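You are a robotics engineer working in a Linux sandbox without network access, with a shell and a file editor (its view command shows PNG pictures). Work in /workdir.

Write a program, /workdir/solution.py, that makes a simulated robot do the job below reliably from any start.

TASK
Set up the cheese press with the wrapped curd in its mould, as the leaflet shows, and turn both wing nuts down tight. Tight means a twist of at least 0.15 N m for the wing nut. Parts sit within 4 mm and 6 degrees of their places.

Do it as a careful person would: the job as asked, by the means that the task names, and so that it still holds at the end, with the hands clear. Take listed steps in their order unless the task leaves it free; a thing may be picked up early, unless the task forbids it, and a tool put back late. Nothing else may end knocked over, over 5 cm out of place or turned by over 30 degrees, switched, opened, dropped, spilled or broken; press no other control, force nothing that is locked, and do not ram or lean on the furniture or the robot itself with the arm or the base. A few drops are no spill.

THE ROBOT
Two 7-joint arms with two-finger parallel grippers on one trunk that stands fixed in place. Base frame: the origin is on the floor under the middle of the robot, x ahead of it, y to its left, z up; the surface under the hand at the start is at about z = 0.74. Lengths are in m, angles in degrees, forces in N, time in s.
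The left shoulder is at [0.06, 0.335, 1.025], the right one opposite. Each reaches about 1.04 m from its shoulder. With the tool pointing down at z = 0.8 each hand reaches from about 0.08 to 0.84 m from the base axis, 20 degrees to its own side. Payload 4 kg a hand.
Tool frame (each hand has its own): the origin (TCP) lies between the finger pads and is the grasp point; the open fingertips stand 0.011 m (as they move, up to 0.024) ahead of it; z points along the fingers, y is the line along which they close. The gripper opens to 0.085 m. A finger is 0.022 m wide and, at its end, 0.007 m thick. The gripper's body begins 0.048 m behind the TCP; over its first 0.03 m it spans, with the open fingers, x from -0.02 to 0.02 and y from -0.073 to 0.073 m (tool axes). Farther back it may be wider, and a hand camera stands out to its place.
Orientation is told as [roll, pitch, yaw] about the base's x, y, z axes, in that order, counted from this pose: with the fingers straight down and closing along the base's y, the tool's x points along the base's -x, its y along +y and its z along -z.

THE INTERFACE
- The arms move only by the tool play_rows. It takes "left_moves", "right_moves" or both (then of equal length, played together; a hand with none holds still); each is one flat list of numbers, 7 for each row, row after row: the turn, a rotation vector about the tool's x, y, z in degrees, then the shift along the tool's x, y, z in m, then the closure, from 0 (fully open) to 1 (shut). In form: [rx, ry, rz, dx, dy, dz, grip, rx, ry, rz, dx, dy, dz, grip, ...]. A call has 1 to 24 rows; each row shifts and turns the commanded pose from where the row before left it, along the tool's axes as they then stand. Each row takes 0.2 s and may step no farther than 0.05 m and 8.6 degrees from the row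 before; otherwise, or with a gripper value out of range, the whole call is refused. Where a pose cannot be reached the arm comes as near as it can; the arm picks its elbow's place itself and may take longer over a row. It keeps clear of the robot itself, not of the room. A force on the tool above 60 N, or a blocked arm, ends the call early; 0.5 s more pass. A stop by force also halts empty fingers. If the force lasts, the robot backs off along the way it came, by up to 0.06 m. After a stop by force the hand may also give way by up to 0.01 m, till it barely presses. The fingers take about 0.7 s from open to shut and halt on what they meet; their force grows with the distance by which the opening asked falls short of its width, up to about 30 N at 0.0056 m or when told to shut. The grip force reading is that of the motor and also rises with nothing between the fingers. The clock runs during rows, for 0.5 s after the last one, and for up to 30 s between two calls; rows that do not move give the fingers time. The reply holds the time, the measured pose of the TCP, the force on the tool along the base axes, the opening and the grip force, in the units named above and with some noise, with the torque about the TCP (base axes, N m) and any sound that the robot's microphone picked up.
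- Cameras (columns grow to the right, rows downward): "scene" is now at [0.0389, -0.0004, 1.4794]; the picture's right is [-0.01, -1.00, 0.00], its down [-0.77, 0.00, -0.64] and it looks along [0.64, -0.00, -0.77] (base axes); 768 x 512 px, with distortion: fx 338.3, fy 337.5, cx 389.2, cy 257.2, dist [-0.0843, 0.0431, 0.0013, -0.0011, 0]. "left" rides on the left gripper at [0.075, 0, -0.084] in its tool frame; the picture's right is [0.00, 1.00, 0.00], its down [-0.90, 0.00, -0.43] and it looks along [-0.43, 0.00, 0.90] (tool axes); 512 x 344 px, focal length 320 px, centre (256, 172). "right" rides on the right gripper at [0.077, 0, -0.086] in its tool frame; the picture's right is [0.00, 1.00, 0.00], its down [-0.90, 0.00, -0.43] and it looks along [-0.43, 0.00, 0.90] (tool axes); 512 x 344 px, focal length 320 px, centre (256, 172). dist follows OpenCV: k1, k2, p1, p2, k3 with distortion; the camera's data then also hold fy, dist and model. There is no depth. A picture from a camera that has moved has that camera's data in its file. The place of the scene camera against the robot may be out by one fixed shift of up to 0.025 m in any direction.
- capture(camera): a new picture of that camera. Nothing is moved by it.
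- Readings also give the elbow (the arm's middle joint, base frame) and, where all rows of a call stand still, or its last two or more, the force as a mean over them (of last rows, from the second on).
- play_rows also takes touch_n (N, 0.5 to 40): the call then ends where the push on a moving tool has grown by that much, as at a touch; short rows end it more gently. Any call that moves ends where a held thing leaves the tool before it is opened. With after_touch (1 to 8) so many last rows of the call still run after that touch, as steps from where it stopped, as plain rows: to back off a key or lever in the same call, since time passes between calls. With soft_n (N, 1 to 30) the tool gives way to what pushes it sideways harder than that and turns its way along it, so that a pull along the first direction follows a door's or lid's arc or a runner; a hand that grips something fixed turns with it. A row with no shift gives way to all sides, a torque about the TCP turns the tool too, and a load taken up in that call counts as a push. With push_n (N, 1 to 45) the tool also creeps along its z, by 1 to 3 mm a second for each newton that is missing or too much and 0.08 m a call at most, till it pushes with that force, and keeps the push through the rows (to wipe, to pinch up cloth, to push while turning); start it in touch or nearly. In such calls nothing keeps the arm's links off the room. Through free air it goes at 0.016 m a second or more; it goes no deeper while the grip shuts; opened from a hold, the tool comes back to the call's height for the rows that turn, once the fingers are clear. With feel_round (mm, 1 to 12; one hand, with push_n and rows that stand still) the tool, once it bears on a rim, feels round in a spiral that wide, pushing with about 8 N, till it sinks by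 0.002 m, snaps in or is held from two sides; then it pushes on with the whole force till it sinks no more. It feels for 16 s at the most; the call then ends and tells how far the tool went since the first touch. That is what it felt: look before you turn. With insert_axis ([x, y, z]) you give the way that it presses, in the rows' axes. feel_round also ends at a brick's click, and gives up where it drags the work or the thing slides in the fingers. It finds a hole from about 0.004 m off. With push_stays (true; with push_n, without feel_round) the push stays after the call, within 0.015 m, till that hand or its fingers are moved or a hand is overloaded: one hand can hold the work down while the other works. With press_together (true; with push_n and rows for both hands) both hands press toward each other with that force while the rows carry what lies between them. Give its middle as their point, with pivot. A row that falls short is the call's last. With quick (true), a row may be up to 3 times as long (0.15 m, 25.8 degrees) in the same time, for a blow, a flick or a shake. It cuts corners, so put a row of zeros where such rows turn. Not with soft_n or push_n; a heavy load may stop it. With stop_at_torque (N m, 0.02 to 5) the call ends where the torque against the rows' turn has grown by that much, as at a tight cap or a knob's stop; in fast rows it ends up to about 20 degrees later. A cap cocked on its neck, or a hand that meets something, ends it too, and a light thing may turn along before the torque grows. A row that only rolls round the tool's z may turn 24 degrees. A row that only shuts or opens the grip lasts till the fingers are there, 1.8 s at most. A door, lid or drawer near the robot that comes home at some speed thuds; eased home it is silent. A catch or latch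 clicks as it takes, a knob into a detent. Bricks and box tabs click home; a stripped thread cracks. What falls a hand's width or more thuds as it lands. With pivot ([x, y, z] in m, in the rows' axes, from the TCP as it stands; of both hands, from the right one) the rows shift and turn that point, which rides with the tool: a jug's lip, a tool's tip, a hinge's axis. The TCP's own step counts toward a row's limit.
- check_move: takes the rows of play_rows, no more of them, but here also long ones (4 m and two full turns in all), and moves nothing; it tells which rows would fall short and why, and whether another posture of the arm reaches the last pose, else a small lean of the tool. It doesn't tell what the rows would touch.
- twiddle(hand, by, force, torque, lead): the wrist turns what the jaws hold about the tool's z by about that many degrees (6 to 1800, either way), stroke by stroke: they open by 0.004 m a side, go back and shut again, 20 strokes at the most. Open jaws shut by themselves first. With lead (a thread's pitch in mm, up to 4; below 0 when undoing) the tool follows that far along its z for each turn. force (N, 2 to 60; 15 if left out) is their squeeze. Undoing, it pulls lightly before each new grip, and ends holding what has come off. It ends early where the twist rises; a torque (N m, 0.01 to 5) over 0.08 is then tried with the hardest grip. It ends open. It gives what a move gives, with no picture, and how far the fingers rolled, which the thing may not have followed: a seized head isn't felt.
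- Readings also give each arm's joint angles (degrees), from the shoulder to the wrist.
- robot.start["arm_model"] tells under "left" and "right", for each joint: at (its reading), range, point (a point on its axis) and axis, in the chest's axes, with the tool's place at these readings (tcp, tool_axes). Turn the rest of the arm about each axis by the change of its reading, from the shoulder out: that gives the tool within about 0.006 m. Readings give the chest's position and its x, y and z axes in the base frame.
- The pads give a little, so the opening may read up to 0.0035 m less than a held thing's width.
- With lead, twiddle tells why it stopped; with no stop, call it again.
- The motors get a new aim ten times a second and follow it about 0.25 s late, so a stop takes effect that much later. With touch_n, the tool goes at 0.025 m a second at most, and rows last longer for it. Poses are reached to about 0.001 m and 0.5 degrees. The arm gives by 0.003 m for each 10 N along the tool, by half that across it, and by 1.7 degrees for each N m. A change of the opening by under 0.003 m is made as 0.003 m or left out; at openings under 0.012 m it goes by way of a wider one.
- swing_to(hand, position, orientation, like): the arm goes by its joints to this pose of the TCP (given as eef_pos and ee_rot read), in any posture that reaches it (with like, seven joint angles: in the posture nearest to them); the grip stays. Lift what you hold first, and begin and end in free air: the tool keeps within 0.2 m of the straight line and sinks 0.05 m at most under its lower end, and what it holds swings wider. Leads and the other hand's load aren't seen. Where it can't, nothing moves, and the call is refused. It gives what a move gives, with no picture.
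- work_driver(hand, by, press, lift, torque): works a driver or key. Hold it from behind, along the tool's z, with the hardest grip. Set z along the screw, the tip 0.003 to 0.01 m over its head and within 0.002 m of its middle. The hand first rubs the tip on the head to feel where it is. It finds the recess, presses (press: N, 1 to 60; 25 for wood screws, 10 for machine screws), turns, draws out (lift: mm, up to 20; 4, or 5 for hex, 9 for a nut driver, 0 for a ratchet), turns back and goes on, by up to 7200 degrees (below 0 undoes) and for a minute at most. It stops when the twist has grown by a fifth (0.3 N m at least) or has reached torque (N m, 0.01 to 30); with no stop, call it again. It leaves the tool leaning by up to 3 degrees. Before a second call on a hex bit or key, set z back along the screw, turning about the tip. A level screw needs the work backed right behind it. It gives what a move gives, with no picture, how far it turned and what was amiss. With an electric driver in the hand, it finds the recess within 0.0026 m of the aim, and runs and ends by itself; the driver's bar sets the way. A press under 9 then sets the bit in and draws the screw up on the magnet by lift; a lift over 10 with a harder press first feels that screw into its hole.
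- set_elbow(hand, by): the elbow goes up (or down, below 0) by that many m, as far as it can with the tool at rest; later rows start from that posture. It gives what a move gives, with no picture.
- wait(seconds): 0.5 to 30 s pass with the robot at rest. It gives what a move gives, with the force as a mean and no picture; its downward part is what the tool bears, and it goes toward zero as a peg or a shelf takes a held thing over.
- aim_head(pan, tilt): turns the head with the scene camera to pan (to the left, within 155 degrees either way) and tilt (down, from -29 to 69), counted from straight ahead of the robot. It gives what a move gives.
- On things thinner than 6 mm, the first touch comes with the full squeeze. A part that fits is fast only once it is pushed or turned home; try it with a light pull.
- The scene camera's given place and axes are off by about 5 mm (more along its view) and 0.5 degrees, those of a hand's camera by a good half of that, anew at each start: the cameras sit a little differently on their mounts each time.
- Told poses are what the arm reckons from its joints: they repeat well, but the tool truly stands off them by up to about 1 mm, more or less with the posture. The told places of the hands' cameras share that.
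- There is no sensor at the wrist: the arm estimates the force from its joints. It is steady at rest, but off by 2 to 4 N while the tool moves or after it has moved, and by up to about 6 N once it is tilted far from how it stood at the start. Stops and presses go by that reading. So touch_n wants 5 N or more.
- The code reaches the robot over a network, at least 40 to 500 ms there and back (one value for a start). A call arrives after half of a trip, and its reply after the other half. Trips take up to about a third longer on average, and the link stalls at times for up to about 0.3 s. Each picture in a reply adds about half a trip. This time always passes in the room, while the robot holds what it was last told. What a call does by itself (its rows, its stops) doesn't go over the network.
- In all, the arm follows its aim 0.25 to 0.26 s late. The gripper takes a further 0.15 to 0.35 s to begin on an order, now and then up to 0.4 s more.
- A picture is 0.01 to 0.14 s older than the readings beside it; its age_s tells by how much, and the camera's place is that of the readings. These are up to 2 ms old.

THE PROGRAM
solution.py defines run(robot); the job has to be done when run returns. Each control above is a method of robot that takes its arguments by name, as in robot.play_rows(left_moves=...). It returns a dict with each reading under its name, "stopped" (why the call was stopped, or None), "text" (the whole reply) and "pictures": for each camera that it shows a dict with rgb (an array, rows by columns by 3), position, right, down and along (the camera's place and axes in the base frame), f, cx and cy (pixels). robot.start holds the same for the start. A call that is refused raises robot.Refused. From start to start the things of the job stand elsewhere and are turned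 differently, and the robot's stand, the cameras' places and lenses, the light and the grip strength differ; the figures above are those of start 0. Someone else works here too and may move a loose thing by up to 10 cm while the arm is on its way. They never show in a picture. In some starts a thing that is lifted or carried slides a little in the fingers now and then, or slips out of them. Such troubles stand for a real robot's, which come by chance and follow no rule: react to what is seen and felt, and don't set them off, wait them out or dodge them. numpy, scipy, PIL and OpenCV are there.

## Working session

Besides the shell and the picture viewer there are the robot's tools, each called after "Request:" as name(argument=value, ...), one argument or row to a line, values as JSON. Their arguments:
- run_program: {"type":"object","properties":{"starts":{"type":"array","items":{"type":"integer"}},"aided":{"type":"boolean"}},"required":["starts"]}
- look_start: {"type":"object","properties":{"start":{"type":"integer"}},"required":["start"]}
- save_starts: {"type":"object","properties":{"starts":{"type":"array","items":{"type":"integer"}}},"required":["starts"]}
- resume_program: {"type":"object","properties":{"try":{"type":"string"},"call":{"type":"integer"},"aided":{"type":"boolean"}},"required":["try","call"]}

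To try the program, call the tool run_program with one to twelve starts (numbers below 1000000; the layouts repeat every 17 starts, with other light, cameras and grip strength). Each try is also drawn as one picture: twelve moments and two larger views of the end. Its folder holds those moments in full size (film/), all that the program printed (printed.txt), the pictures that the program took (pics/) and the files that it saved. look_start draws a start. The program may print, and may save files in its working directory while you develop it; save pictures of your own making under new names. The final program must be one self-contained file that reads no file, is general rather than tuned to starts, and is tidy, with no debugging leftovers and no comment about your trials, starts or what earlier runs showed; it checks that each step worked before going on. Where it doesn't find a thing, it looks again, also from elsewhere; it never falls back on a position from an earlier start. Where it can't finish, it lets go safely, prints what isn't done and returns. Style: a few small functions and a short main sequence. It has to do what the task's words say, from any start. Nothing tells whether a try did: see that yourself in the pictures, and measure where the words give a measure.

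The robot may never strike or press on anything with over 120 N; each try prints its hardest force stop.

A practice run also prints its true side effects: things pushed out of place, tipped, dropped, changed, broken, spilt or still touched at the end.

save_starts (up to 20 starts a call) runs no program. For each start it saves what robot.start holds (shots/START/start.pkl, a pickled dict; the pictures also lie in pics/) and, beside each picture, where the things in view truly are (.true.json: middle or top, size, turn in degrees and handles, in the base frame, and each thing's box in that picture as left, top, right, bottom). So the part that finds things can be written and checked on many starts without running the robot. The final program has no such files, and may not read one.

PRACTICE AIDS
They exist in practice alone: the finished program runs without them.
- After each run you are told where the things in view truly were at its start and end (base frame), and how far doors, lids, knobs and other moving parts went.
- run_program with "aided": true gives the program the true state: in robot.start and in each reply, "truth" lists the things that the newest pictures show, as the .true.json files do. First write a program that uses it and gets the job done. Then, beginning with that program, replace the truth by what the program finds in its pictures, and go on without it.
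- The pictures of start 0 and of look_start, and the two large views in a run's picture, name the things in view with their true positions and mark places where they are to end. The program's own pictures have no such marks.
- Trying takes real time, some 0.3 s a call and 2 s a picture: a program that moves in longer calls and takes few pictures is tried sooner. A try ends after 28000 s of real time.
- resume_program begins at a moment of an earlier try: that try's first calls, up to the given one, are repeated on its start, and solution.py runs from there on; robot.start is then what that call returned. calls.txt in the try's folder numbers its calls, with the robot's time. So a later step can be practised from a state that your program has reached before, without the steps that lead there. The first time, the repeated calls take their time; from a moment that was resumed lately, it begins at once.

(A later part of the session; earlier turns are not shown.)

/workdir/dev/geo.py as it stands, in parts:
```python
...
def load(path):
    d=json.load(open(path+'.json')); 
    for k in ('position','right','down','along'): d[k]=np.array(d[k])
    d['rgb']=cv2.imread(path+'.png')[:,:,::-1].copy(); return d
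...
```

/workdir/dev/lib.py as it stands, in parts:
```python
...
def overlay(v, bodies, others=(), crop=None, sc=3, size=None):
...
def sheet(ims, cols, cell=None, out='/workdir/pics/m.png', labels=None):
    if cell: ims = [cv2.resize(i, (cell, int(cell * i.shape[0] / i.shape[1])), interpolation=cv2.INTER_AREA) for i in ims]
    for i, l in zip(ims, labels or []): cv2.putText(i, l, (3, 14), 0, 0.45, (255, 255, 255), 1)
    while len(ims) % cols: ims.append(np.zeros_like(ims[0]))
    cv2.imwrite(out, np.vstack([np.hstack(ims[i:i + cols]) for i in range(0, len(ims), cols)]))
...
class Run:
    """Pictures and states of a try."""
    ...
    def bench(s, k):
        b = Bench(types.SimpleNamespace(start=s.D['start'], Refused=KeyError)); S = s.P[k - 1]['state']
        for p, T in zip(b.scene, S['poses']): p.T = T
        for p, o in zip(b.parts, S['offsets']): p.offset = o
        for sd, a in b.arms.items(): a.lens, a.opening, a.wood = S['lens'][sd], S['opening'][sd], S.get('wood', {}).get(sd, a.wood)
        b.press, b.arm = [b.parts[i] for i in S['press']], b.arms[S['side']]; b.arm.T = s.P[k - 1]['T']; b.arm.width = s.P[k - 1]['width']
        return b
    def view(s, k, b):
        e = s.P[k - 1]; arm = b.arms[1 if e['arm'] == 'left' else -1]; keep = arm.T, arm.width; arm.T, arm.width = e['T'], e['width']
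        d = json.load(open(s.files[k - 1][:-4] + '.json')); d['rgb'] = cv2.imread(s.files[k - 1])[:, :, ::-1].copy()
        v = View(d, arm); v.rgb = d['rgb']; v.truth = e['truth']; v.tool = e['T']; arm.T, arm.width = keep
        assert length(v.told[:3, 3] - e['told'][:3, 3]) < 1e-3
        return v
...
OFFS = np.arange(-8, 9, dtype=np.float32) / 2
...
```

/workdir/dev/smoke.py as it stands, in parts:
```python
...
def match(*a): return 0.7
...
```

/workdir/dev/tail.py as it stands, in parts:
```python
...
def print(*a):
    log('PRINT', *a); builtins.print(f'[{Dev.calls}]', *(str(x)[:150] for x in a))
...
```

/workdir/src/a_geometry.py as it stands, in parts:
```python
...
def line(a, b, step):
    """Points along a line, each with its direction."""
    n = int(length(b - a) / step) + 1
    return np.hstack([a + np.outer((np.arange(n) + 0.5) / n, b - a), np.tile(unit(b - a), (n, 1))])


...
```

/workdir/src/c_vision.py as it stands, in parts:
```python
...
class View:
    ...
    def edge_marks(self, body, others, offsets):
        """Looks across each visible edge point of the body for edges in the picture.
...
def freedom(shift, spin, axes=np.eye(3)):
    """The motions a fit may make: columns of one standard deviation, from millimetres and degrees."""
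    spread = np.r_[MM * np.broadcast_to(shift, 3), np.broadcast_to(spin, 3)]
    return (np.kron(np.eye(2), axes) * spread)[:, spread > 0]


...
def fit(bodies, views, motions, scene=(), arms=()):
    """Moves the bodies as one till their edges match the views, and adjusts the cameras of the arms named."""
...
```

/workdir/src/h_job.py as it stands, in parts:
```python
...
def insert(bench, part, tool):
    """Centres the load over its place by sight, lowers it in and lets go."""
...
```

View /workdir/runs/023_start25/film.png

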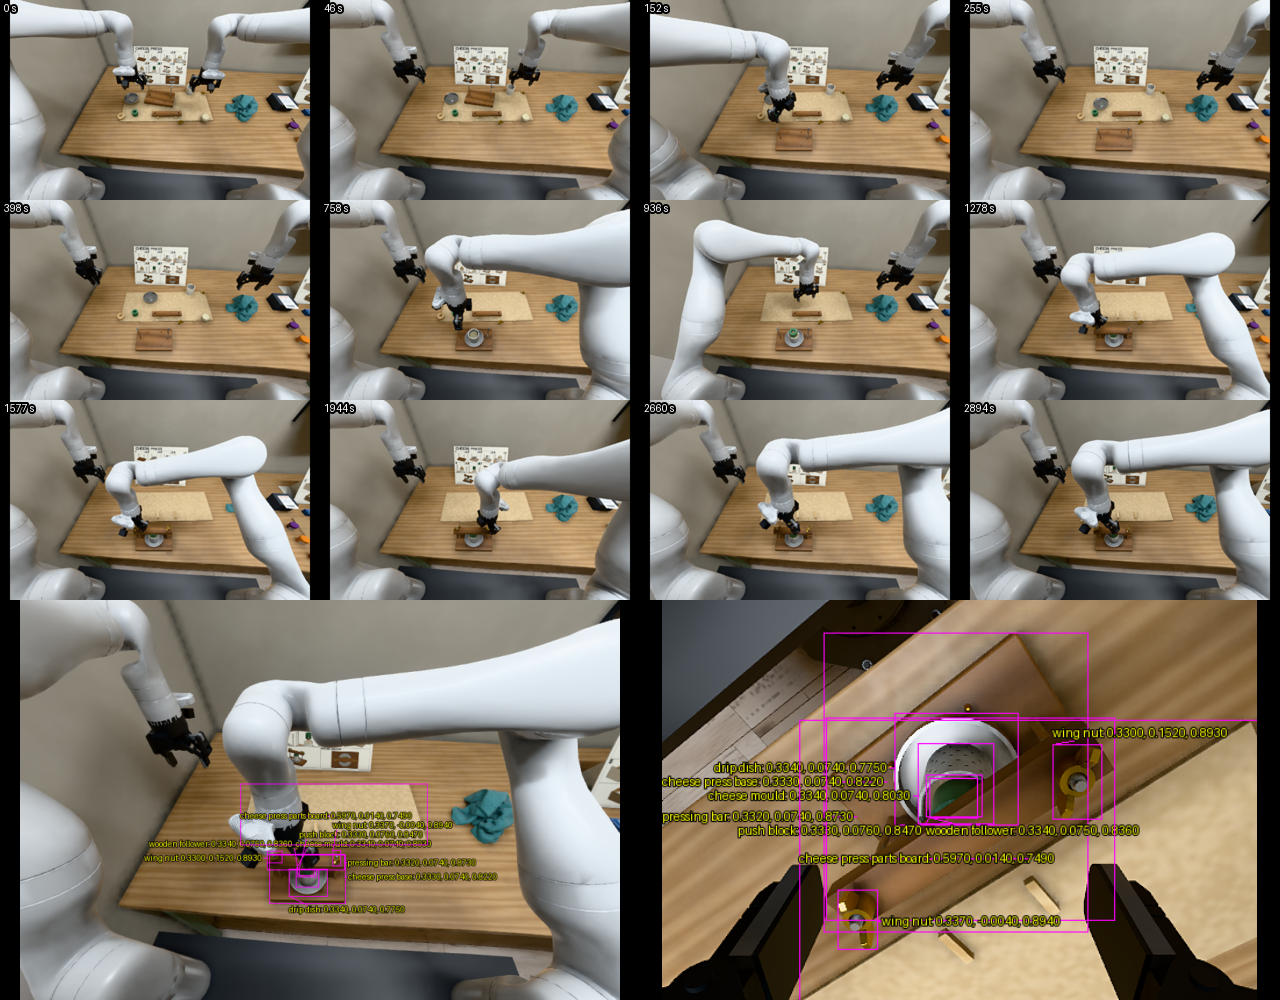

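```bash
cd /workdir && export OMP_NUM_THREADS=1 OPENBLAS_NUM_THREADS=1 && grep -E "fit .* v4 base" runs/023_start25/log.txt | sed -n '1,60p' | grep -E "right|n[2-9]" | cut -c1-200 | tail -22; cat > /tmp/a.py <<'E'
import sys; sys.path.insert(0,'dev')
from lib import *
r=Run('023_start25'); b=r.bench(248); vs=[r.view(k,b) for k in range(245,249)]
print(fit(b.press, vs, freedom((5,5,2),(0,0,2)), b.scene))
for p in b.press: print(p.kind, [round(match([(v,p)],b.scene),2) for v in vs], [len(v.edge_marks(p,b.scene,OFFS)[0]) for v in vs])
sheet([overlay(v,b.press,b.scene,sc=2) for v in vs],2,800)
E
python /tmp/a.py
```

```text
[948 1198s p181]   fit 0.66 n7 v4 base [0.3334 0.0744 0.7403] tilt 0.0 yaw -86.2 ERR [-0.6  1.4  0.5] foot 0.3 true tilt 0 yaw -86.0
[967 1223s p185]   fit 0.46 n7 v4 base [0.3353 0.076  0.7409] tilt 0.0 yaw -86.0 ERR [1.3 3.  1.1] foot 0.9 true tilt 0 yaw -86.0
[967 1223s p185]   fit 0.61 n1 v4 base [0.3341 0.0748 0.7404] tilt 0.0 yaw -86.1 ERR [0.1 1.8 0.6] foot 0.4 true tilt 0 yaw -86.0 lens right [1.1 0.8 0.6] [ 0.15 -0.04  0.11]
[1028 1309s p196]   fit 0.70 n7 v4 base [0.3341 0.0749 0.7404] tilt 0.0 yaw -86.0 ERR [0.1 1.9 0.6] foot 0.4 true tilt 0 yaw -86.0
[1028 1309s p196]   fit 0.58 n1 v4 base [0.3339 0.075  0.7406] tilt 0.0 yaw -86.0 ERR [-0.1  2.   0.8] foot 0.6 true tilt 0 yaw -86.0 lens right [0.8 0.9 0.2] [ 0.17 -0.03  0.01]
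[1182 1558s p220]   fit 0.67 n8 v4 base [0.3339 0.0749 0.7406] tilt 0.0 yaw -86.1 ERR [-0.1  1.9  0.8] foot 0.6 true tilt 0 yaw -86.0
[1182 1558s p220]   fit 0.59 n1 v4 base [0.3341 0.0747 0.7405] tilt 0.0 yaw -85.9 ERR [0.1 1.7 0.7] foot 0.5 true tilt 0 yaw -86.0 lens right [0.7 0.7 0.5] [ 0.11  0.03 -0.07]
[1453 2109s p244]   fit 0.60 n9 v4 base [0.3329 0.0751 0.7394] tilt 0.0 yaw -87.2 ERR [-0.1  1.1 -0.4] foot -0.6 true tilt 0 yaw -87.0
[1472 2134s p248]   fit 0.43 n9 v4 base [0.3347 0.0768 0.741 ] tilt 0.0 yaw -87.1 ERR [1.7 2.8 1.2] foot 1.0 true tilt 0 yaw -87.0
[1502 2181s p255]   fit 0.42 n9 v4 base [0.3343 0.0737 0.7411] tilt 0.0 yaw -87.0 ERR [ 1.3 -0.3  1.3] foot 1.1 true tilt 0 yaw -87.0
[1590 2283s p274]   fit 0.51 n9 v4 base [0.3309 0.0752 0.7405] tilt 1.2 yaw -87.1 ERR [-0.4  1.   0.7] foot -0.8 true tilt 0 yaw -87.0
[1611 2310s p278]   fit 0.40 n9 v4 base [0.3344 0.0771 0.7413] tilt 1.2 yaw -87.0 ERR [3.1 2.8 1.4] foot -0.0 true tilt 0 yaw -87.0
[1641 2357s p285]   fit 0.40 n9 v4 base [0.335  0.0739 0.7394] tilt 0.0 yaw -87.3 ERR [ 2.  -0.1 -0.4] foot -0.6 true tilt 0 yaw -87.0
[1726 2457s p304]   fit 0.50 n9 v4 base [0.3355 0.0746 0.7406] tilt 0.0 yaw -87.2 ERR [2.5 0.6 0.8] foot 0.6 true tilt 0 yaw -87.0
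[1744 2481s p308]   fit 0.39 n9 v4 base [0.3359 0.0742 0.7398] tilt 0.0 yaw -87.1 ERR [ 2.9  0.2 -0. ] foot -0.2 true tilt 0 yaw -87.0
[1774 2528s p315]   fit 0.39 n9 v4 base [0.3361 0.0746 0.7395] tilt 0.0 yaw -87.0 ERR [ 3.1  0.6 -0.3] foot -0.5 true tilt 0 yaw -87.0
[1859 2628s p334]   fit 0.51 n9 v4 base [0.3331 0.0759 0.7385] tilt 0.9 yaw -87.1 ERR [ 1.3  1.6 -1.3] foot -2.5 true tilt 0 yaw -87.0
[1877 2653s p338]   fit 0.42 n9 v4 base [0.3346 0.077  0.7415] tilt 0.9 yaw -87.0 ERR [2.8 2.7 1.7] foot 0.5 true tilt 0 yaw -87.0
[1907 2701s p345]   fit 0.39 n9 v4 base [0.3343 0.0737 0.7398] tilt 0.0 yaw -87.3 ERR [ 1.3 -0.3  0. ] foot -0.2 true tilt 0 yaw -87.0
[1994 2802s p364]   fit 0.54 n9 v4 base [0.3347 0.0745 0.7405] tilt 0.0 yaw -87.2 ERR [1.7 0.5 0.7] foot 0.5 true tilt 0 yaw -87.0
[2013 2828s p368]   fit 0.41 n9 v4 base [0.3347 0.0768 0.7409] tilt 0.0 yaw -87.2 ERR [1.7 2.8 1.1] foot 0.9 true tilt 0 yaw -87.0
[2043 2874s p375]   fit 0.37 n9 v4 base [0.3317 0.0736 0.7412] tilt 1.2 yaw -86.7 ERR [ 0.4 -0.4  1.4] foot 0.2 true tilt 0 yaw -87.0
0.4300483465194702
base [0.37, 0.26, 0.61, 0.67] [357, 365, 313, 361]
dish [0.39, 0.44, 0.55, 0.67] [187, 269, 257, 277]
mould [0.2, 0.3, 0.52, 0.61] [139, 182, 164, 189]
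curd [0.0, 0.0, 0.0, 0.11] [0, 11, 0, 13]
follower [0.11, 0.3, 0.31, 0.31] [41, 46, 9, 12]
block [0.08, 0.25, 0.42, 0.61] [53, 59, 53, 47]
bar [0.06, 0.5, 0.55, 0.72] [333, 293, 239, 298]
nut [0.2, 0.19, 0.41, 0.67] [222, 243, 200, 227]
nut [0.09, 0.19, 0.34, 0.3] [226, 155, 239, 177]
```

View /workdir/pics/m.png

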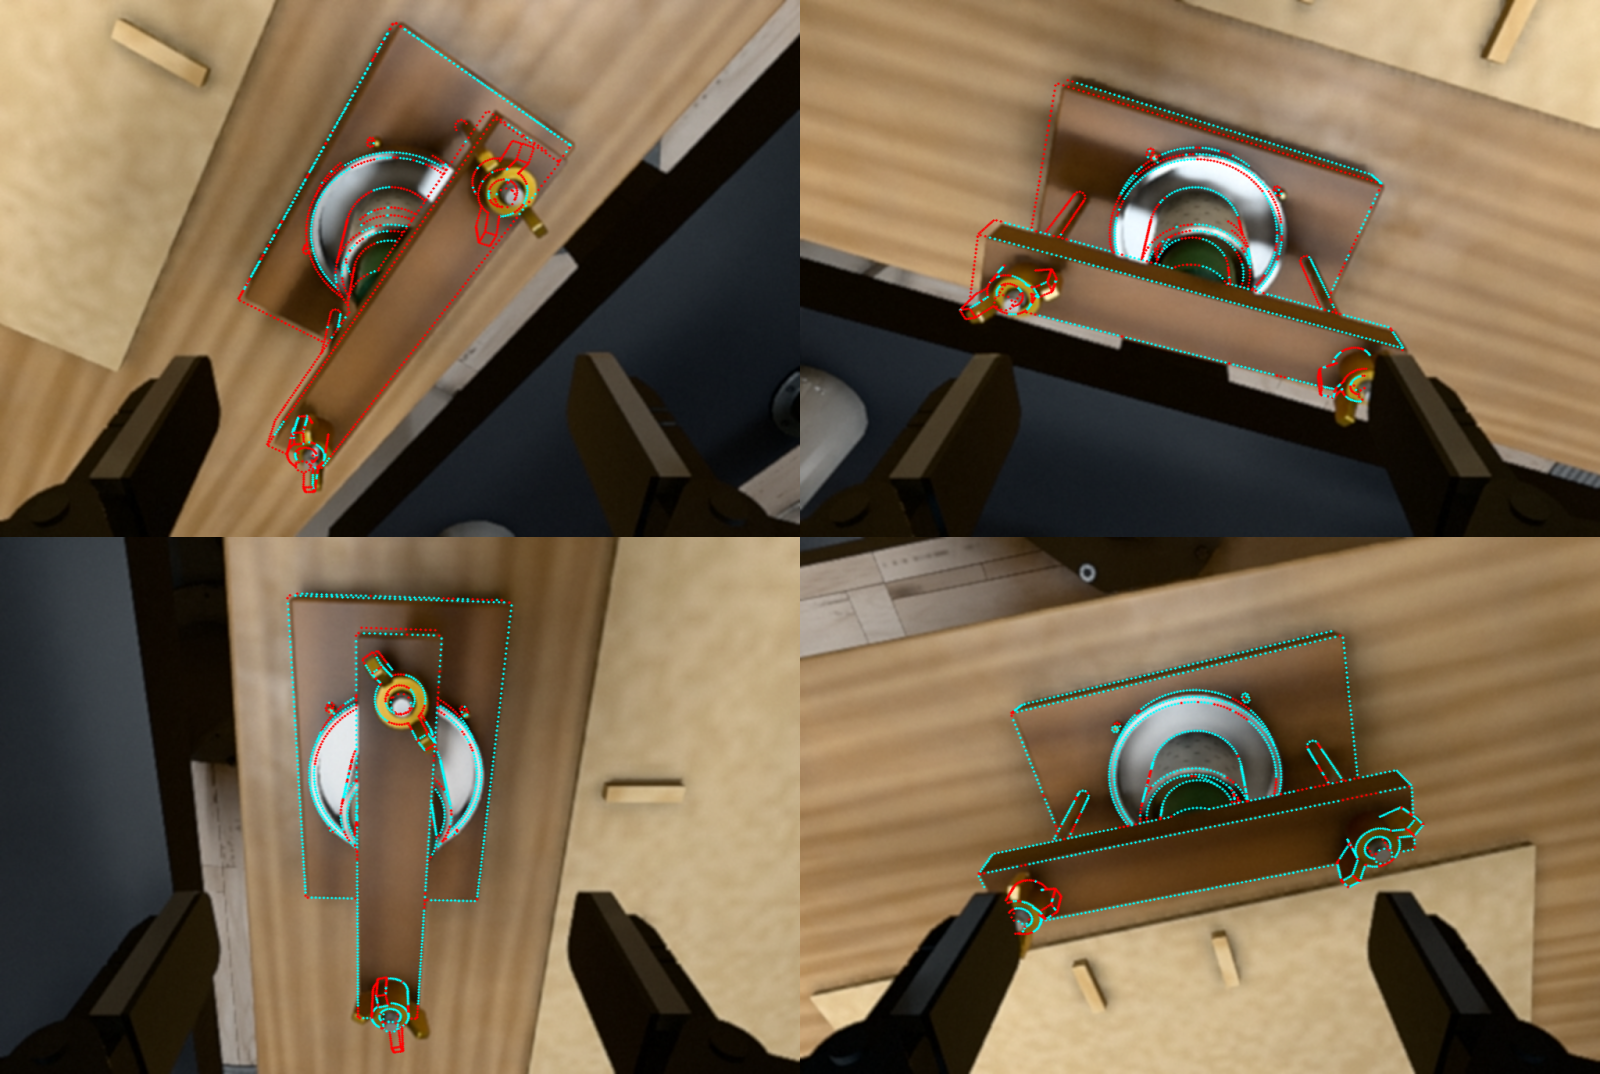

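```bash
cd /workdir && sed -n '/^\[820 .*PRINT/,$p' runs/023_start31/log.txt | grep -v "  press" | cut -c1-330 | head -30; echo; grep -B3 -A12 "follower is out of sight" runs/023_start31/log.txt | cut -c1-200 | head -40
```

```text
[820 1299s p148] PRINT Trying again: stopped in row 4 (right hand): the held thing left the tool; the commanded pose is now the measured one
[821 1300s p148] jaw 0.0300 width 0.0301 gf 0.1
[850 1332s p154]   fit 0.80 n0 v6  lens right [-0.5  0.3 -1.8] [-0.22 -0.02  0.03]
[880 1367s p160]   fit 0.75 n0 v6  lens left [-0.5 -0.7 -7. ] [ 0.23  0.27 -0.23]
[887 1378s p160] search True 0.77 1s board [ 0.6562 -0.0401  0.738 ] tilt 0.0 yaw -89.9 ERR [-0.8 -0.1 -1.5] foot -2.0 true tilt 0 yaw -90.0
[887 1378s p160]   fit 0.80 n1 v12 board [ 0.6569 -0.0402  0.738 ] tilt 0.0 yaw -89.7 ERR [-0.1 -0.2 -1.5] foot -2.0 true tilt 0 yaw -90.0 lens right [-0.5  0.7 -1.9] [ 0.02 -0.02  0.07] lens left [-0.7 -0.8 -7. ] [ 0.21  0.37 -0.25]
[887 1378s p160] search True 0.56 5s nut [0.5642 0.0097 0.7605] tilt 108.0 yaw 10.6 ERR [-0.3  1.1 -1.9] foot 3.1 true tilt 133 yaw -173.0
[887 1378s p160] search True 0.60 0s nut [ 0.4813 -0.1473  0.7488] tilt 92.5 yaw 105.4 ERR [ 0.1 -0.3 -0.7] foot -0.9 true tilt 90 yaw 106.0
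[908 1414s p164]   fit 0.70 n7 v4 base [0.3632 0.0433 0.7408] tilt 0.0 yaw -103.0 ERR [1.2 0.3 1. ] foot 0.8 true tilt 0 yaw 77.0
[908 1414s p164]   fit 0.67 n1 v4 base [0.3633 0.0432 0.7409] tilt 0.0 yaw -103.0 ERR [1.3 0.2 1.1] foot 0.9 true tilt 0 yaw 77.0 lens left [ 0.  -0.4 -7.3] [ 0.24  0.28 -0.23]
[920 1432s p167] search True 0.65 0s nut [0.5656 0.007  0.768 ] tilt 132.9 yaw 7.2 ERR [0.5 0.9 1.4] foot 6.5 true tilt 133 yaw -173.0
[920 1432s p167] plan nut 0s left
[920 1432s p167] plan nut 1s left grip 1 | [ 0.5673 -0.0079  0.7689] lean 0 q [ 16.  63. -40.  67.  40.  63.  25.] | [0.5768 0.1601 0.7692] lean 45 q [-28.  65. -40.  90. -14.  38. 109.]
[921 1436s p167] jaw 0.0480 width 0.0479 gf 0.0
[925 1440s p168]   fit 0.73 n1 v1 nut [0.5656 0.0071 0.768 ] tilt 132.9 yaw 7.2 ERR [0.5 1.  1.4] foot 6.5 true tilt 133 yaw -173.0
[929 1448s p168]     play_rows stopped in row 17 (left hand): touch
[930 1450s p168]     play_rows stopped in row 3 (left hand): touch
[930 1450s p168] lower ends 7.6 above; z 0.7705 F [-1.1 -1.   1.5] q [30. 57. -8. 68.  8. 56. 44.]
[931 1452s p168] jaw 0.0300 width 0.0399 gf 19.1
[934 1454s p169]   fit 0.69 n1 v1 nut [0.5656 0.0059 0.7794] tilt 128.7 yaw 7.7 ERR [0.7 0.2 0.4] foot 5.4 true tilt 132 yaw -172.0
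[934 1454s p169]   hold [-14.9  -0.1   5.4] [-40.1  40.2 -84.1] w 0.0399 gf 19.2
[937 1459s p169]     play_rows the left upper arm leant on something, up to 22 N | stops so far: 1 | stopped in row 6 (left hand): the arm was blocked (upper arm on something outside)
[937 1459s p169] PRINT Trying again: stopped in row 6 (left hand): the arm was blocked (upper arm on something outside); the commanded pose is now the measured one
[939 1464s p169]     play_rows the left upper arm leant on something, up to 14 N | stops so far: 1
[940 1465s p169]     play_rows stops so far: 1
[941 1468s p169]     play_rows stops so far: 1 | stopped in row 9 (left hand): touch
[942 1469s p169]     play_rows stops so far: 1 | stopped in row 3 (left hand): touch
[942 1469s p169] lower ends 9.6 above; z 0.7740 F [-1.6 -2.2  1. ] q [ -6.  72. -41.  53.  18.  85. 128.]
[943 1470s p169]     play_rows stops so far: 1
[943 1470s p169] jaw 0.0540 width 0.0536 gf 0.0

[340 534s p62]   press 0.83 rel [ 1.4 -0.3 30. ] mould [0.361  0.0407 0.7706] tilt 0.1 yaw 107.7 ERR [-0.9 -1.4  0.6] foot 0.6 true tilt 0 yaw -161.0
[340 534s p62] seated True [ 0.1  0.8 35.3] curd [0.3623 0.0417 0.776 ] tilt 0.0 yaw -102.2 ERR [-0.7 -1.3  0.1] foot -0.0 true tilt 0 yaw -147.0
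[340 534s p62] ===== put_on follower real 993 cpu 96
[340 534s p62] PRINT Trying again: the follower is out of sight
[367 570s p68]   fit 0.78 n0 v6  lens right [-0.5  0.4 -1.9] [-0.14 -0.04  0.  ]
[399 606s p74]   fit 0.76 n0 v6  lens left [-0.5 -0.6 -7.3] [ 0.21  0.3  -0.28]
[407 619s p74] search True 0.62 1s board [ 0.6547 -0.0401  0.7379] tilt 0.0 yaw -90.1 ERR [-0.3 -0.1 -1.6] foot -2.1 true tilt 0 yaw -90.0
[407 619s p74]   fit 0.71 n1 v12 board [ 0.6554 -0.0402  0.7379] tilt 0.0 yaw -90.0 ERR [ 0.4 -0.2 -1.6] foot -2.1 true tilt 0 yaw -90.0 lens right [-0.4  0.8 -2. ] [ 0.05 -0.08  0.04] lens left [-0.7
[407 619s p74] search True 0.81 1s bar [ 0.5703 -0.0402  0.7589] tilt 0.0 yaw 90.0 ERR [ 0.3 -0.2  0. ] foot -0.1 true tilt 0 yaw -90.0
[407 619s p74] search True 0.42 16s follower [0.5842 0.274  0.7428] tilt 4.4 yaw -0.0 ERR [ 0.7 -3.6 -4.1] foot 5.1 true tilt 22 yaw 152.0
[407 619s p74] search True 0.90 0s block [0.5207 0.1278 0.7466] tilt 21.4 yaw -0.1 ERR [ 0.5  0.7 -0.6] foot 1.4 true tilt 22 yaw 106.0
[407 619s p74] search True 0.61 0s nut [ 0.7576 -0.2746  0.758 ] tilt 90.2 yaw 3.9 ERR [0.4 0.2 0. ] foot 6.0 true tilt 90 yaw 4.0
[407 619s p74] search True 0.60 1s nut [ 0.4816 -0.1472  0.7492] tilt 92.5 yaw 105.4 ERR [ 0.3 -0.2 -0.3] foot -0.5 true tilt 90 yaw 106.0
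[429 668s p78]   fit 0.72 n4 v4 base [0.3633 0.0431 0.7409] tilt 0.0 yaw -103.0 ERR [1.3 0.1 1.1] foot 0.9 true tilt 0 yaw 77.0
[429 668s p78]   fit 0.70 n1 v4 base [0.3633 0.043  0.7407] tilt 0.0 yaw -102.9 ERR [1.3 0.  0.9] foot 0.7 true tilt 0 yaw 77.0 lens left [-0.3 -0.7 -7.4] [ 0.22  0.33 -0.31]
[429 668s p78]   press 0.68 rel [ 1.2 -0.1 26. ] dish [0.363  0.0419 0.7668] tilt 0.3 yaw -134.0 ERR [ 1.  -0.1  0.8] foot 0.5 true tilt 0 yaw 10.0
```

View /workdir/runs/023_start31/film.png

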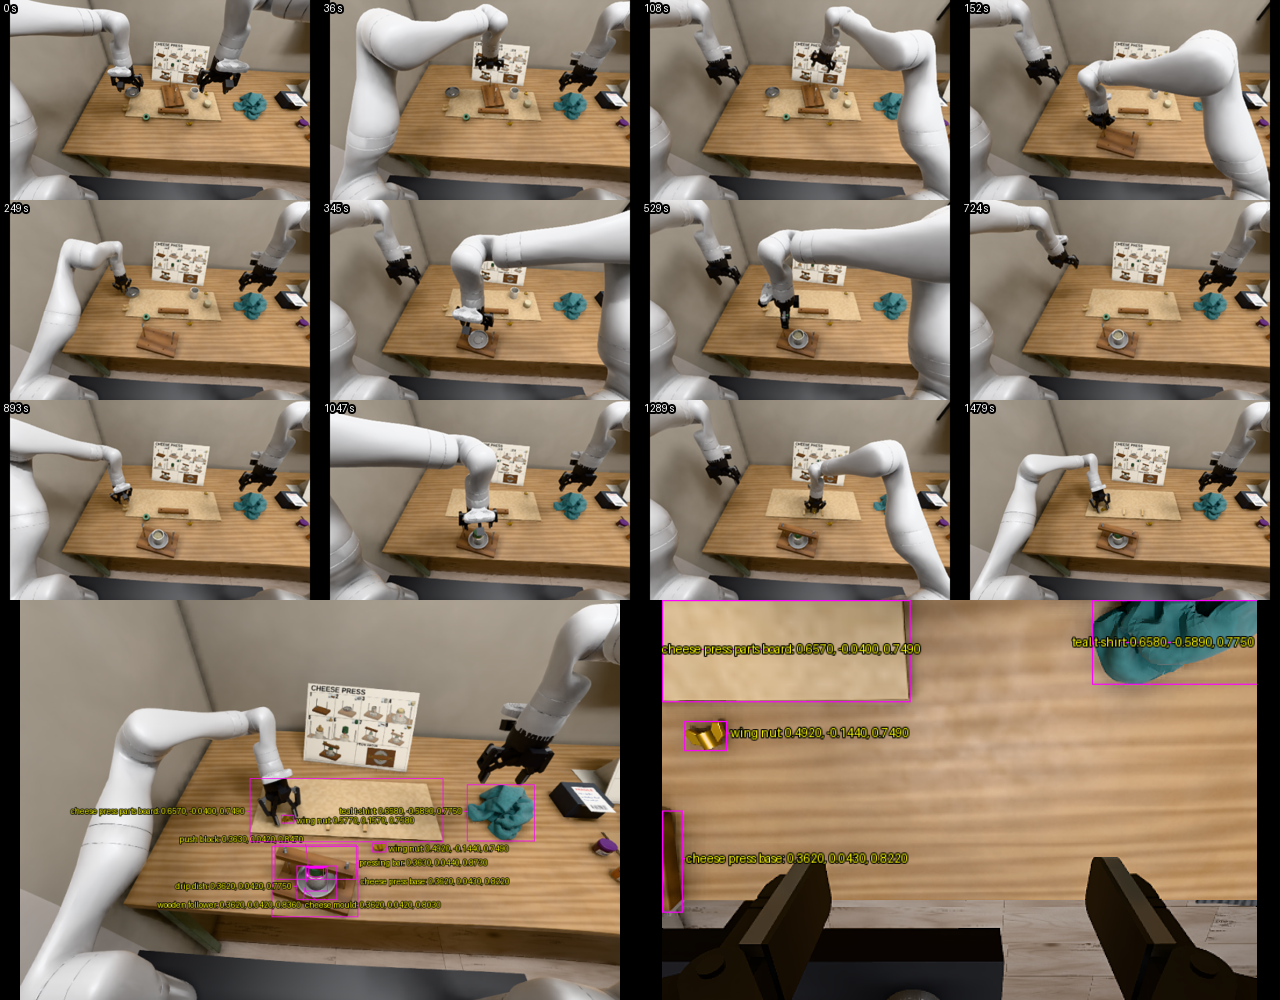

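```bash
cd /workdir && export OMP_NUM_THREADS=1 OPENBLAS_NUM_THREADS=1 && ls shots | tr '\n' ' '; ls shots/0 shots/0/pics; cat > /tmp/a.py <<'E'
import sys; sys.path.insert(0,'dev')
from lib import *
ims=[]
for i in range(17):
    s=pickle.load(open(f'shots/{i}/start.pkl','rb')); p=s['pictures']['scene']
    xs=np.arange(1.2,0.0,-0.004); ys=np.arange(1.0,-0.2,-0.004)
    P=np.stack(np.meshgrid(xs,ys,0.74,indexing='ij'),-1).reshape(-1,3)
    R=np.array([p['right'],p['down'],p['along']]); L=(P-p['position'])@R.T
    K=np.array([[p['f'],0,p['cx']],[0,p.get('fy',p['f']),p['cy']],[0,0,1]])
    uv=cv2.projectPoints(L,np.zeros(3),np.zeros(3),K,np.array(p['dist'],float))[0].reshape(len(xs),len(ys),2).astype(np.float32)
    im=cv2.remap(p['rgb'][:,:,::-1].copy(),uv,None,cv2.INTER_LINEAR)
    for y in (0.5,0.6,0.7): cv2.line(im,(int((1-y)/.004),0),(int((1-y)/.004),300),(0,0,255),1)
    cv2.line(im,(0,int(.9/.004)),(300,int(.9/.004)),(255,0,0),1)
    ims.append(im)
sheet(ims,6,labels=[str(i) for i in range(17)])
E
python /tmp/a.py
```

```text
0 1 10 11 12 13 14 15 16 2 3 4 5 6 7 8 9 shots/0:
pics
start.pkl

shots/0/pics:
000_left.json
000_left.png
000_left.true.json
000_right.json
000_right.png
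000_right.true.json
000_scene.json
000_scene.png
000_scene.true.json
```

View /workdir/pics/m.png

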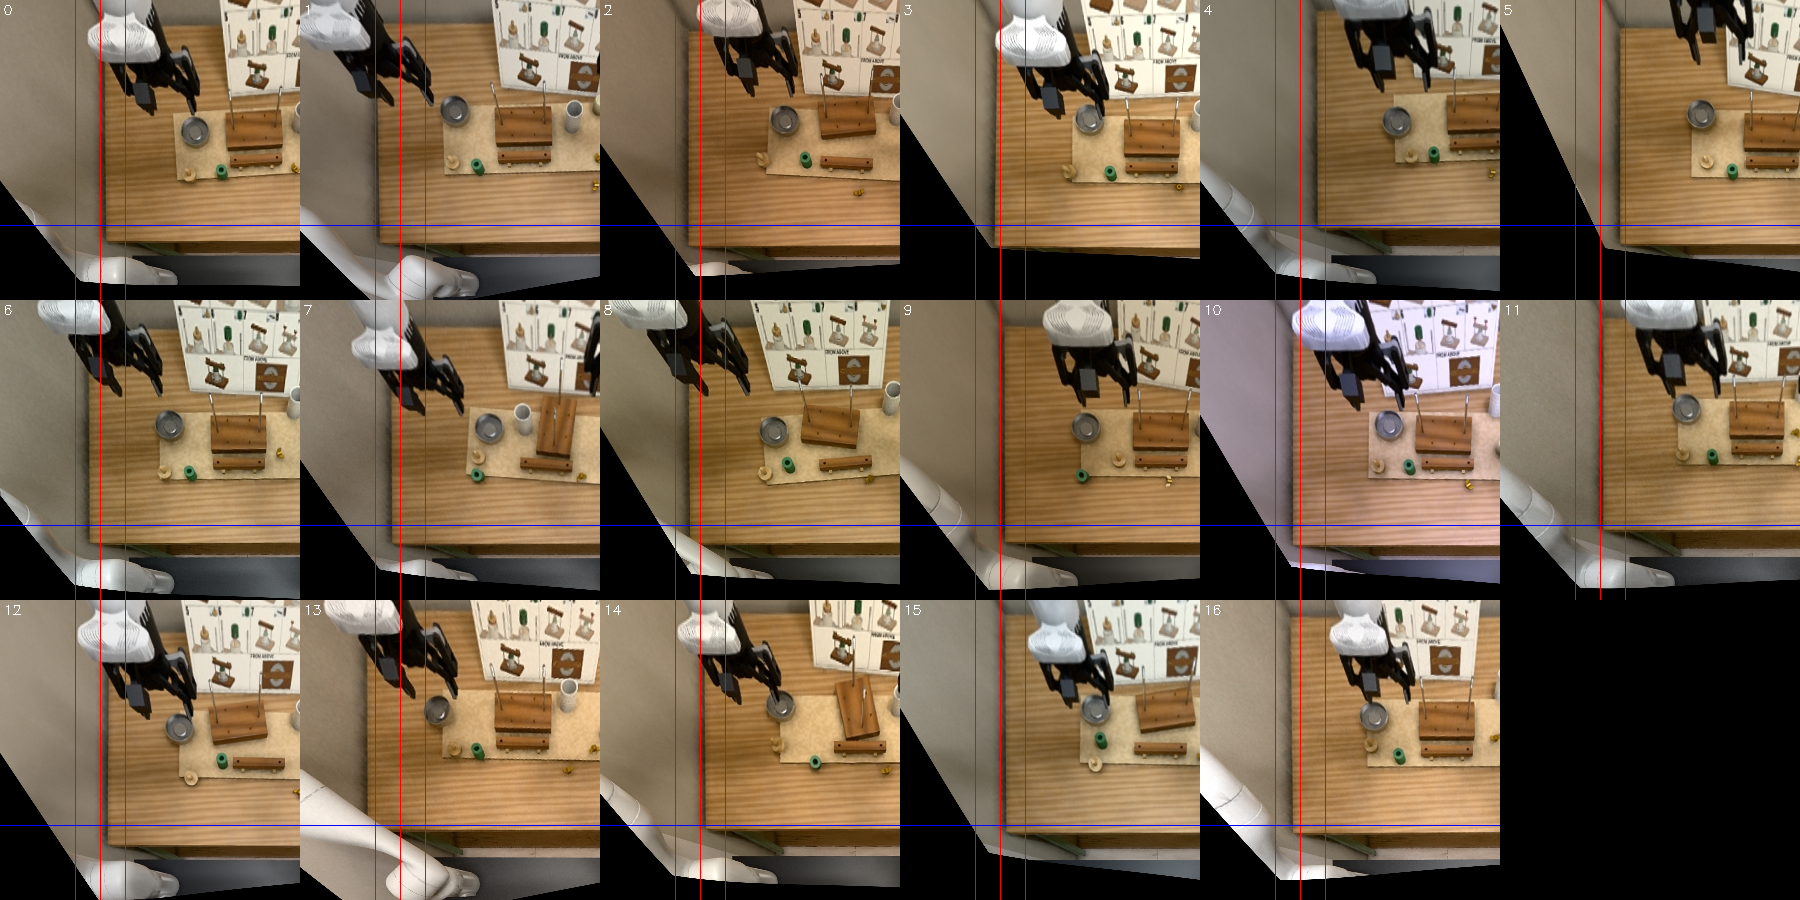

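```bash
cd /workdir && grep -h SHORT runs/023_start*/log.txt | cut -c1-420 | head -5; echo; grep -E "follower" runs/023_start31/log.txt | cut -c1-200 | head -14; echo; sed -n '/===== put_on dish/,/mould was not found/p' runs/023_start33/log.txt | grep -vE "lens|  press" | cut -c1-190 | head -70
```

```text
[944 1470s p169] SHORT left hand would fall short: row 10, 11, 12, 13, 14 (row 10: joint 6 at its end (1 is at the shoulder); short by 0.009 m and 1.0 degrees; no clear posture reaches the last pose from here; it does with the tool turned by [-23.0, -13.0, 15.0] degrees about the base axes)
[945 1470s p169] SHORT left hand would fall short: row 10, 11, 12, 13, 14 (row 10: joint 6 at its end (1 is at the shoulder); short by 0.009 m and 1.0 degrees; no clear posture reaches the last pose from here; it does with the tool turned by [-23.0, -13.0, 15.0] degrees about the base axes)
[946 1470s p169] SHORT left hand would fall short: row 10, 11, 12, 13, 14 (row 10: joint 6 at its end (1 is at the shoulder); short by 0.009 m and 1.0 degrees; no clear posture reaches the last pose from here; it does with the tool turned by [-23.0, -13.0, 15.0] degrees about the base axes)
[947 1470s p169] SHORT left hand would fall short: row 10, 11, 12, 13, 14 (row 10: joint 6 at its end (1 is at the shoulder); short by 0.009 m and 1.0 degrees; no clear posture reaches the last pose from here; it does with the tool turned by [-23.0, -13.0, 15.0] degrees about the base axes)

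[56 72s p12] search False 0.00 17s follower [0. 0. 0.] tilt 0.0 yaw 0.0 ERR [-585.  -278.  -746.8] foot -736.0 true tilt 22 yaw 152.0
[340 534s p62] ===== put_on follower real 993 cpu 96
[340 534s p62] PRINT Trying again: the follower is out of sight
[407 619s p74] search True 0.42 16s follower [0.5842 0.274  0.7428] tilt 4.4 yaw -0.0 ERR [ 0.7 -3.6 -4.1] foot 5.1 true tilt 22 yaw 152.0
[442 688s p81] search False 0.23 5s follower [0.5842 0.274  0.7428] tilt 4.4 yaw -0.0 ERR [ 0.7 -3.6 -4.1] foot 5.1 true tilt 22 yaw 152.0
[442 688s p81] search False 0.23 7s follower [0.5842 0.274  0.7428] tilt 4.4 yaw -0.0 ERR [ 0.7 -3.6 -4.1] foot 5.1 true tilt 22 yaw 152.0
[442 688s p81] PRINT Trying again: the follower was not found
[510 787s p93] search False 0.43 15s follower [0.5842 0.274  0.7428] tilt 4.4 yaw -0.0 ERR [ 0.7 -3.6 -4.1] foot 5.1 true tilt 22 yaw 152.0
[562 883s p104] search True 0.59 5s follower [0.5857 0.2711 0.7501] tilt 21.1 yaw 0.0 ERR [0.7 0.4 1.8] foot 6.1 true tilt 22 yaw 152.0
[562 883s p104] plan follower 2s left grip 0 | [0.5856 0.2844 0.7962] lean 6 q [-21.  53. -40.  88.  32.  51.  63.] | [0.3668 0.0432 0.8648] lean 15 q [  9.  40. -40.  98.  14.  58. -69.]
[567 896s p105]   fit 0.59 n1 v1 follower [0.5856 0.2714 0.7501] tilt 21.1 yaw 0.0 ERR [0.6 0.7 1.8] foot 6.1 true tilt 22 yaw 152.0
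[575 908s p106]   fit 0.50 n1 v1 follower [0.5858 0.2713 0.7647] tilt 21.7 yaw 0.1 ERR [0.7 0.8 1.5] foot 5.6 true tilt 22 yaw 152.0
[583 920s p107]   fit 0.55 n1 v1 follower [0.3629 0.0412 0.8509] tilt 0.4 yaw 106.9 ERR [1.8 0.2 1.1] foot 0.8 true tilt 0 yaw -103.0
[588 925s p108]   fit 0.55 n1 v1 follower [0.3637 0.0421 0.8431] tilt 0.2 yaw 107.5 ERR [1.7 0.2 1.3] foot 2.1 true tilt 1 yaw -102.0

[108 165s p21] ===== put_on dish real 453 cpu 61
[120 181s p24] search True 0.65 0s dish [0.7043 0.2874 0.7482] tilt 0.0 yaw 0.0 ERR [ 0.3  0.4 -0.8] foot -0.8 true tilt 0 yaw 5.0
[120 181s p24] plan dish 1s left grip 0 | [0.7179 0.3381 0.7786] lean 0 q [-15.  68. -40.  52.  39.  71.  -3.] | [0.4462 0.0324 0.7956] lean 0 q [ 13.  49. -40.  96.  39.  50.  19.]
[121 185s p24] jaw 0.0200 width 0.0204 gf 0.1
[126 192s p25]   fit 0.57 n1 v1 dish [0.7042 0.2867 0.7482] tilt 0.0 yaw 0.0 ERR [ 0.2 -0.3 -0.8] foot -0.8 true tilt 0 yaw 5.0
[130 198s p25] lower ends -0.4 above; z 0.7782 F [-0.8  0.2  0. ] q [-0. 62.  1. 52. -1. 65. 17.]
[131 199s p25] jaw 0.0000 width 0.0045 gf 29.8
[134 202s p26]   fit 0.53 n1 v1 dish [0.7039 0.29   0.7655] tilt 3.7 yaw 0.1 ERR [0.3 0.6 1.5] foot -1.0 true tilt 0 yaw 5.0
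[134 202s p26]   hold [-1.1 50.7 27.9] [-175.8   23.3   -4.1] w 0.0045 gf 30.6
[142 213s p27]   fit 0.34 n1 v1 dish [0.3956 0.0334 0.7831] tilt 7.9 yaw -74.1 ERR [-0.7  0.2  9. ] foot 12.7 true tilt 8 yaw -63.0
[142 213s p27] PRINT Trying again: the dish has slipped
[147 223s p27]     play_rows stopped in row 8 (left hand): touch
[148 225s p27]     play_rows stopped in row 3 (left hand): touch
[148 225s p27] lower ends 13.7 above; z 0.7861 F [-0.1  0.1  1.7] q [ 19.  60.  13.  56. -13.  64. -37.]
[149 226s p27] jaw 0.0200 width 0.0201 gf 0.0
[207 286s p39] search True 0.62 1s board [0.6548 0.0102 0.7376] tilt 0.0 yaw -90.1 ERR [-0.2  0.2 -1.9] foot -2.4 true tilt 0 yaw -90.0
[207 286s p39] search True 0.82 1s bar [0.5706 0.0098 0.7588] tilt 0.0 yaw 89.9 ERR [ 0.6 -0.2 -0.1] foot -0.2 true tilt 0 yaw -90.0
[207 286s p39] search True 0.75 1s dish [0.7168 0.1292 0.7487] tilt 0.0 yaw 44.9 ERR [ 0.8  0.2 -0.3] foot -0.3 true tilt 0 yaw 57.0
[207 286s p39] search True 0.84 0s mould [ 0.7985 -0.2044  0.7464] tilt 11.8 yaw 0.0 ERR [ 0.2 -0.4  0.7] foot 1.4 true tilt 12 yaw 80.0
[207 286s p39] search True 0.74 0s follower [0.5978 0.2997 0.7488] tilt 0.0 yaw 0.0 ERR [ 0.8 -0.3 -0.1] foot -0.2 true tilt 0 yaw -177.0
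[207 286s p39] search True 0.57 0s curd [ 0.6784 -0.2426  0.7484] tilt 0.0 yaw -0.0 ERR [ 0.4 -0.6 -0.5] foot -0.6 true tilt 0 yaw -76.0
[207 286s p39] search True 0.91 0s block [0.5508 0.1896 0.7482] tilt 0.0 yaw 0.0 ERR [ 0.8 -0.4 -0.8] foot -0.8 true tilt 0 yaw 22.0
[207 286s p39] search True 0.59 0s nut [ 0.765  -0.2674  0.7567] tilt 88.2 yaw -36.8 ERR [ 0.4 -0.4 -1. ] foot 4.7 true tilt 90 yaw -37.0
[207 286s p39] search True 0.69 0s nut [ 0.6163 -0.1764  0.7587] tilt 92.6 yaw 101.3 ERR [ 0.3 -0.3  0.2] foot 6.0 true tilt 90 yaw 102.0
[224 312s p43]   fit 0.73 n1 v4 base [0.3931 0.0315 0.7382] tilt 0.0 yaw -89.3 ERR [-0.9 -0.5 -1.6] foot -1.8 true tilt 0 yaw 91.0
[242 338s p47]   fit 0.70 n1 v4 base [0.3937 0.0315 0.738 ] tilt 0.0 yaw -89.0 ERR [-0.3 -0.5 -1.8] foot -2.0 true tilt 0 yaw 91.0
[254 354s p50] search True 0.65 1s dish [0.7159 0.1297 0.7479] tilt 0.0 yaw 44.9 ERR [-0.1  0.7 -1.1] foot -1.1 true tilt 0 yaw 57.0
[254 354s p50] plan dish 2s left grip 0 | [0.6634 0.1298 0.7783] lean 0 q [  3.  65. -40.  59.  39.  68.  51.] | [0.3412 0.0309 0.7954] lean 0 q [ 20.  42. -40. 111.  41.  41.   5.]
[255 358s p50] jaw 0.0200 width 0.0201 gf 0.1
[260 364s p51]   fit 0.64 n1 v1 dish [0.7162 0.13   0.7479] tilt 0.0 yaw 44.9 ERR [ 0.2  1.  -1.1] foot -1.1 true tilt 0 yaw 57.0
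[264 370s p51] lower ends -1.0 above; z 0.7773 F [-0.2  0.9  1.1] q [17. 59. -3. 60.  3. 61. 70.]
[265 371s p51] jaw 0.0000 width 0.0045 gf 30.7
[268 374s p52]   fit 0.58 n1 v1 dish [0.7151 0.1302 0.7626] tilt 0.4 yaw 45.0 ERR [ 0.2  1.2 -1.4] foot -1.8 true tilt 0 yaw 57.0
[268 374s p52]   hold [ -0.2 -51.9  29.6] [  68.4 -166.1    1. ] w 0.0045 gf 30.3
[276 383s p53]   fit 0.46 n1 v1 dish [0.3921 0.0312 0.7797] tilt 3.1 yaw 45.8 ERR [ 0.5 -0.6  1.7] foot 3.8 true tilt 4 yaw 63.0
[276 383s p53]   hold [  0.3 -50.8  37.6] [  67.9 -164.7    3.9] w 0.0039 gf 29.2
[276 383s p53]   fit 0.66 n1 v1 base [0.3937 0.0317 0.739 ] tilt 0.0 yaw -89.3 ERR [-0.3 -0.3 -0.8] foot -1.0 true tilt 0 yaw 91.0
[281 388s p54]   fit 0.58 n1 v1 dish [0.3926 0.0319 0.7763] tilt 0.9 yaw 45.3 ERR [ 0.7 -0.  -0.7] foot -0.5 true tilt 1 yaw 63.0
[281 388s p54]   hold [ -0.6 -50.4  40.3] [  67.8 -164.4    5. ] w 0.0039 gf 30.0
[281 388s p54]   fit 0.63 n1 v1 base [0.3934 0.0317 0.739 ] tilt 0.0 yaw -89.1 ERR [-0.6 -0.3 -0.8] foot -1.0 true tilt 0 yaw 91.0
[285 394s p54]     play_rows stopped in row 6 (left hand): touch
[285 394s p54] lower ends 2.6 above; z 0.8023 F [-0.6  0.7  2. ] q [ 50.  33.   0. 114.   7.  31.  35.]
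[286 395s p54] jaw 0.0200 width 0.0201 gf 0.1
[304 417s p58]   fit 0.72 n1 v4 base [0.3937 0.0317 0.739 ] tilt 0.0 yaw -89.3 ERR [-0.3 -0.3 -0.8] foot -1.0 true tilt 0 yaw 91.0
[304 417s p58] seated True [-0.7 -0.9 25.7] dish [0.3928 0.0323 0.7651] tilt 0.0 yaw 44.8 ERR [ 0.8  0.3 -0.9] foot -0.9 true tilt 0 yaw 62.0
[304 417s p58] ===== put_on mould real 782 cpu 80
[324 443s p62]   fit 0.74 n2 v4 base [0.3931 0.0312 0.7399] tilt 0.0 yaw -89.2 ERR [-0.9 -0.8  0.1] foot -0.1 true tilt 0 yaw 91.0
[337 463s p65] search False 0.04 3s mould [ 0.7985 -0.2044  0.7464] tilt 11.8 yaw 0.0 ERR [-69.8   5.6   5.7] foot 0.4 true tilt 0 yaw 81.0
[337 463s p65] search False 0.04 5s mould [ 0.7985 -0.2044  0.7464] tilt 11.8 yaw 0.0 ERR [-69.8   5.6   5.7] foot 0.4 true tilt 0 yaw 81.0
[337 463s p65] PRINT Trying again: the mould was not found
```

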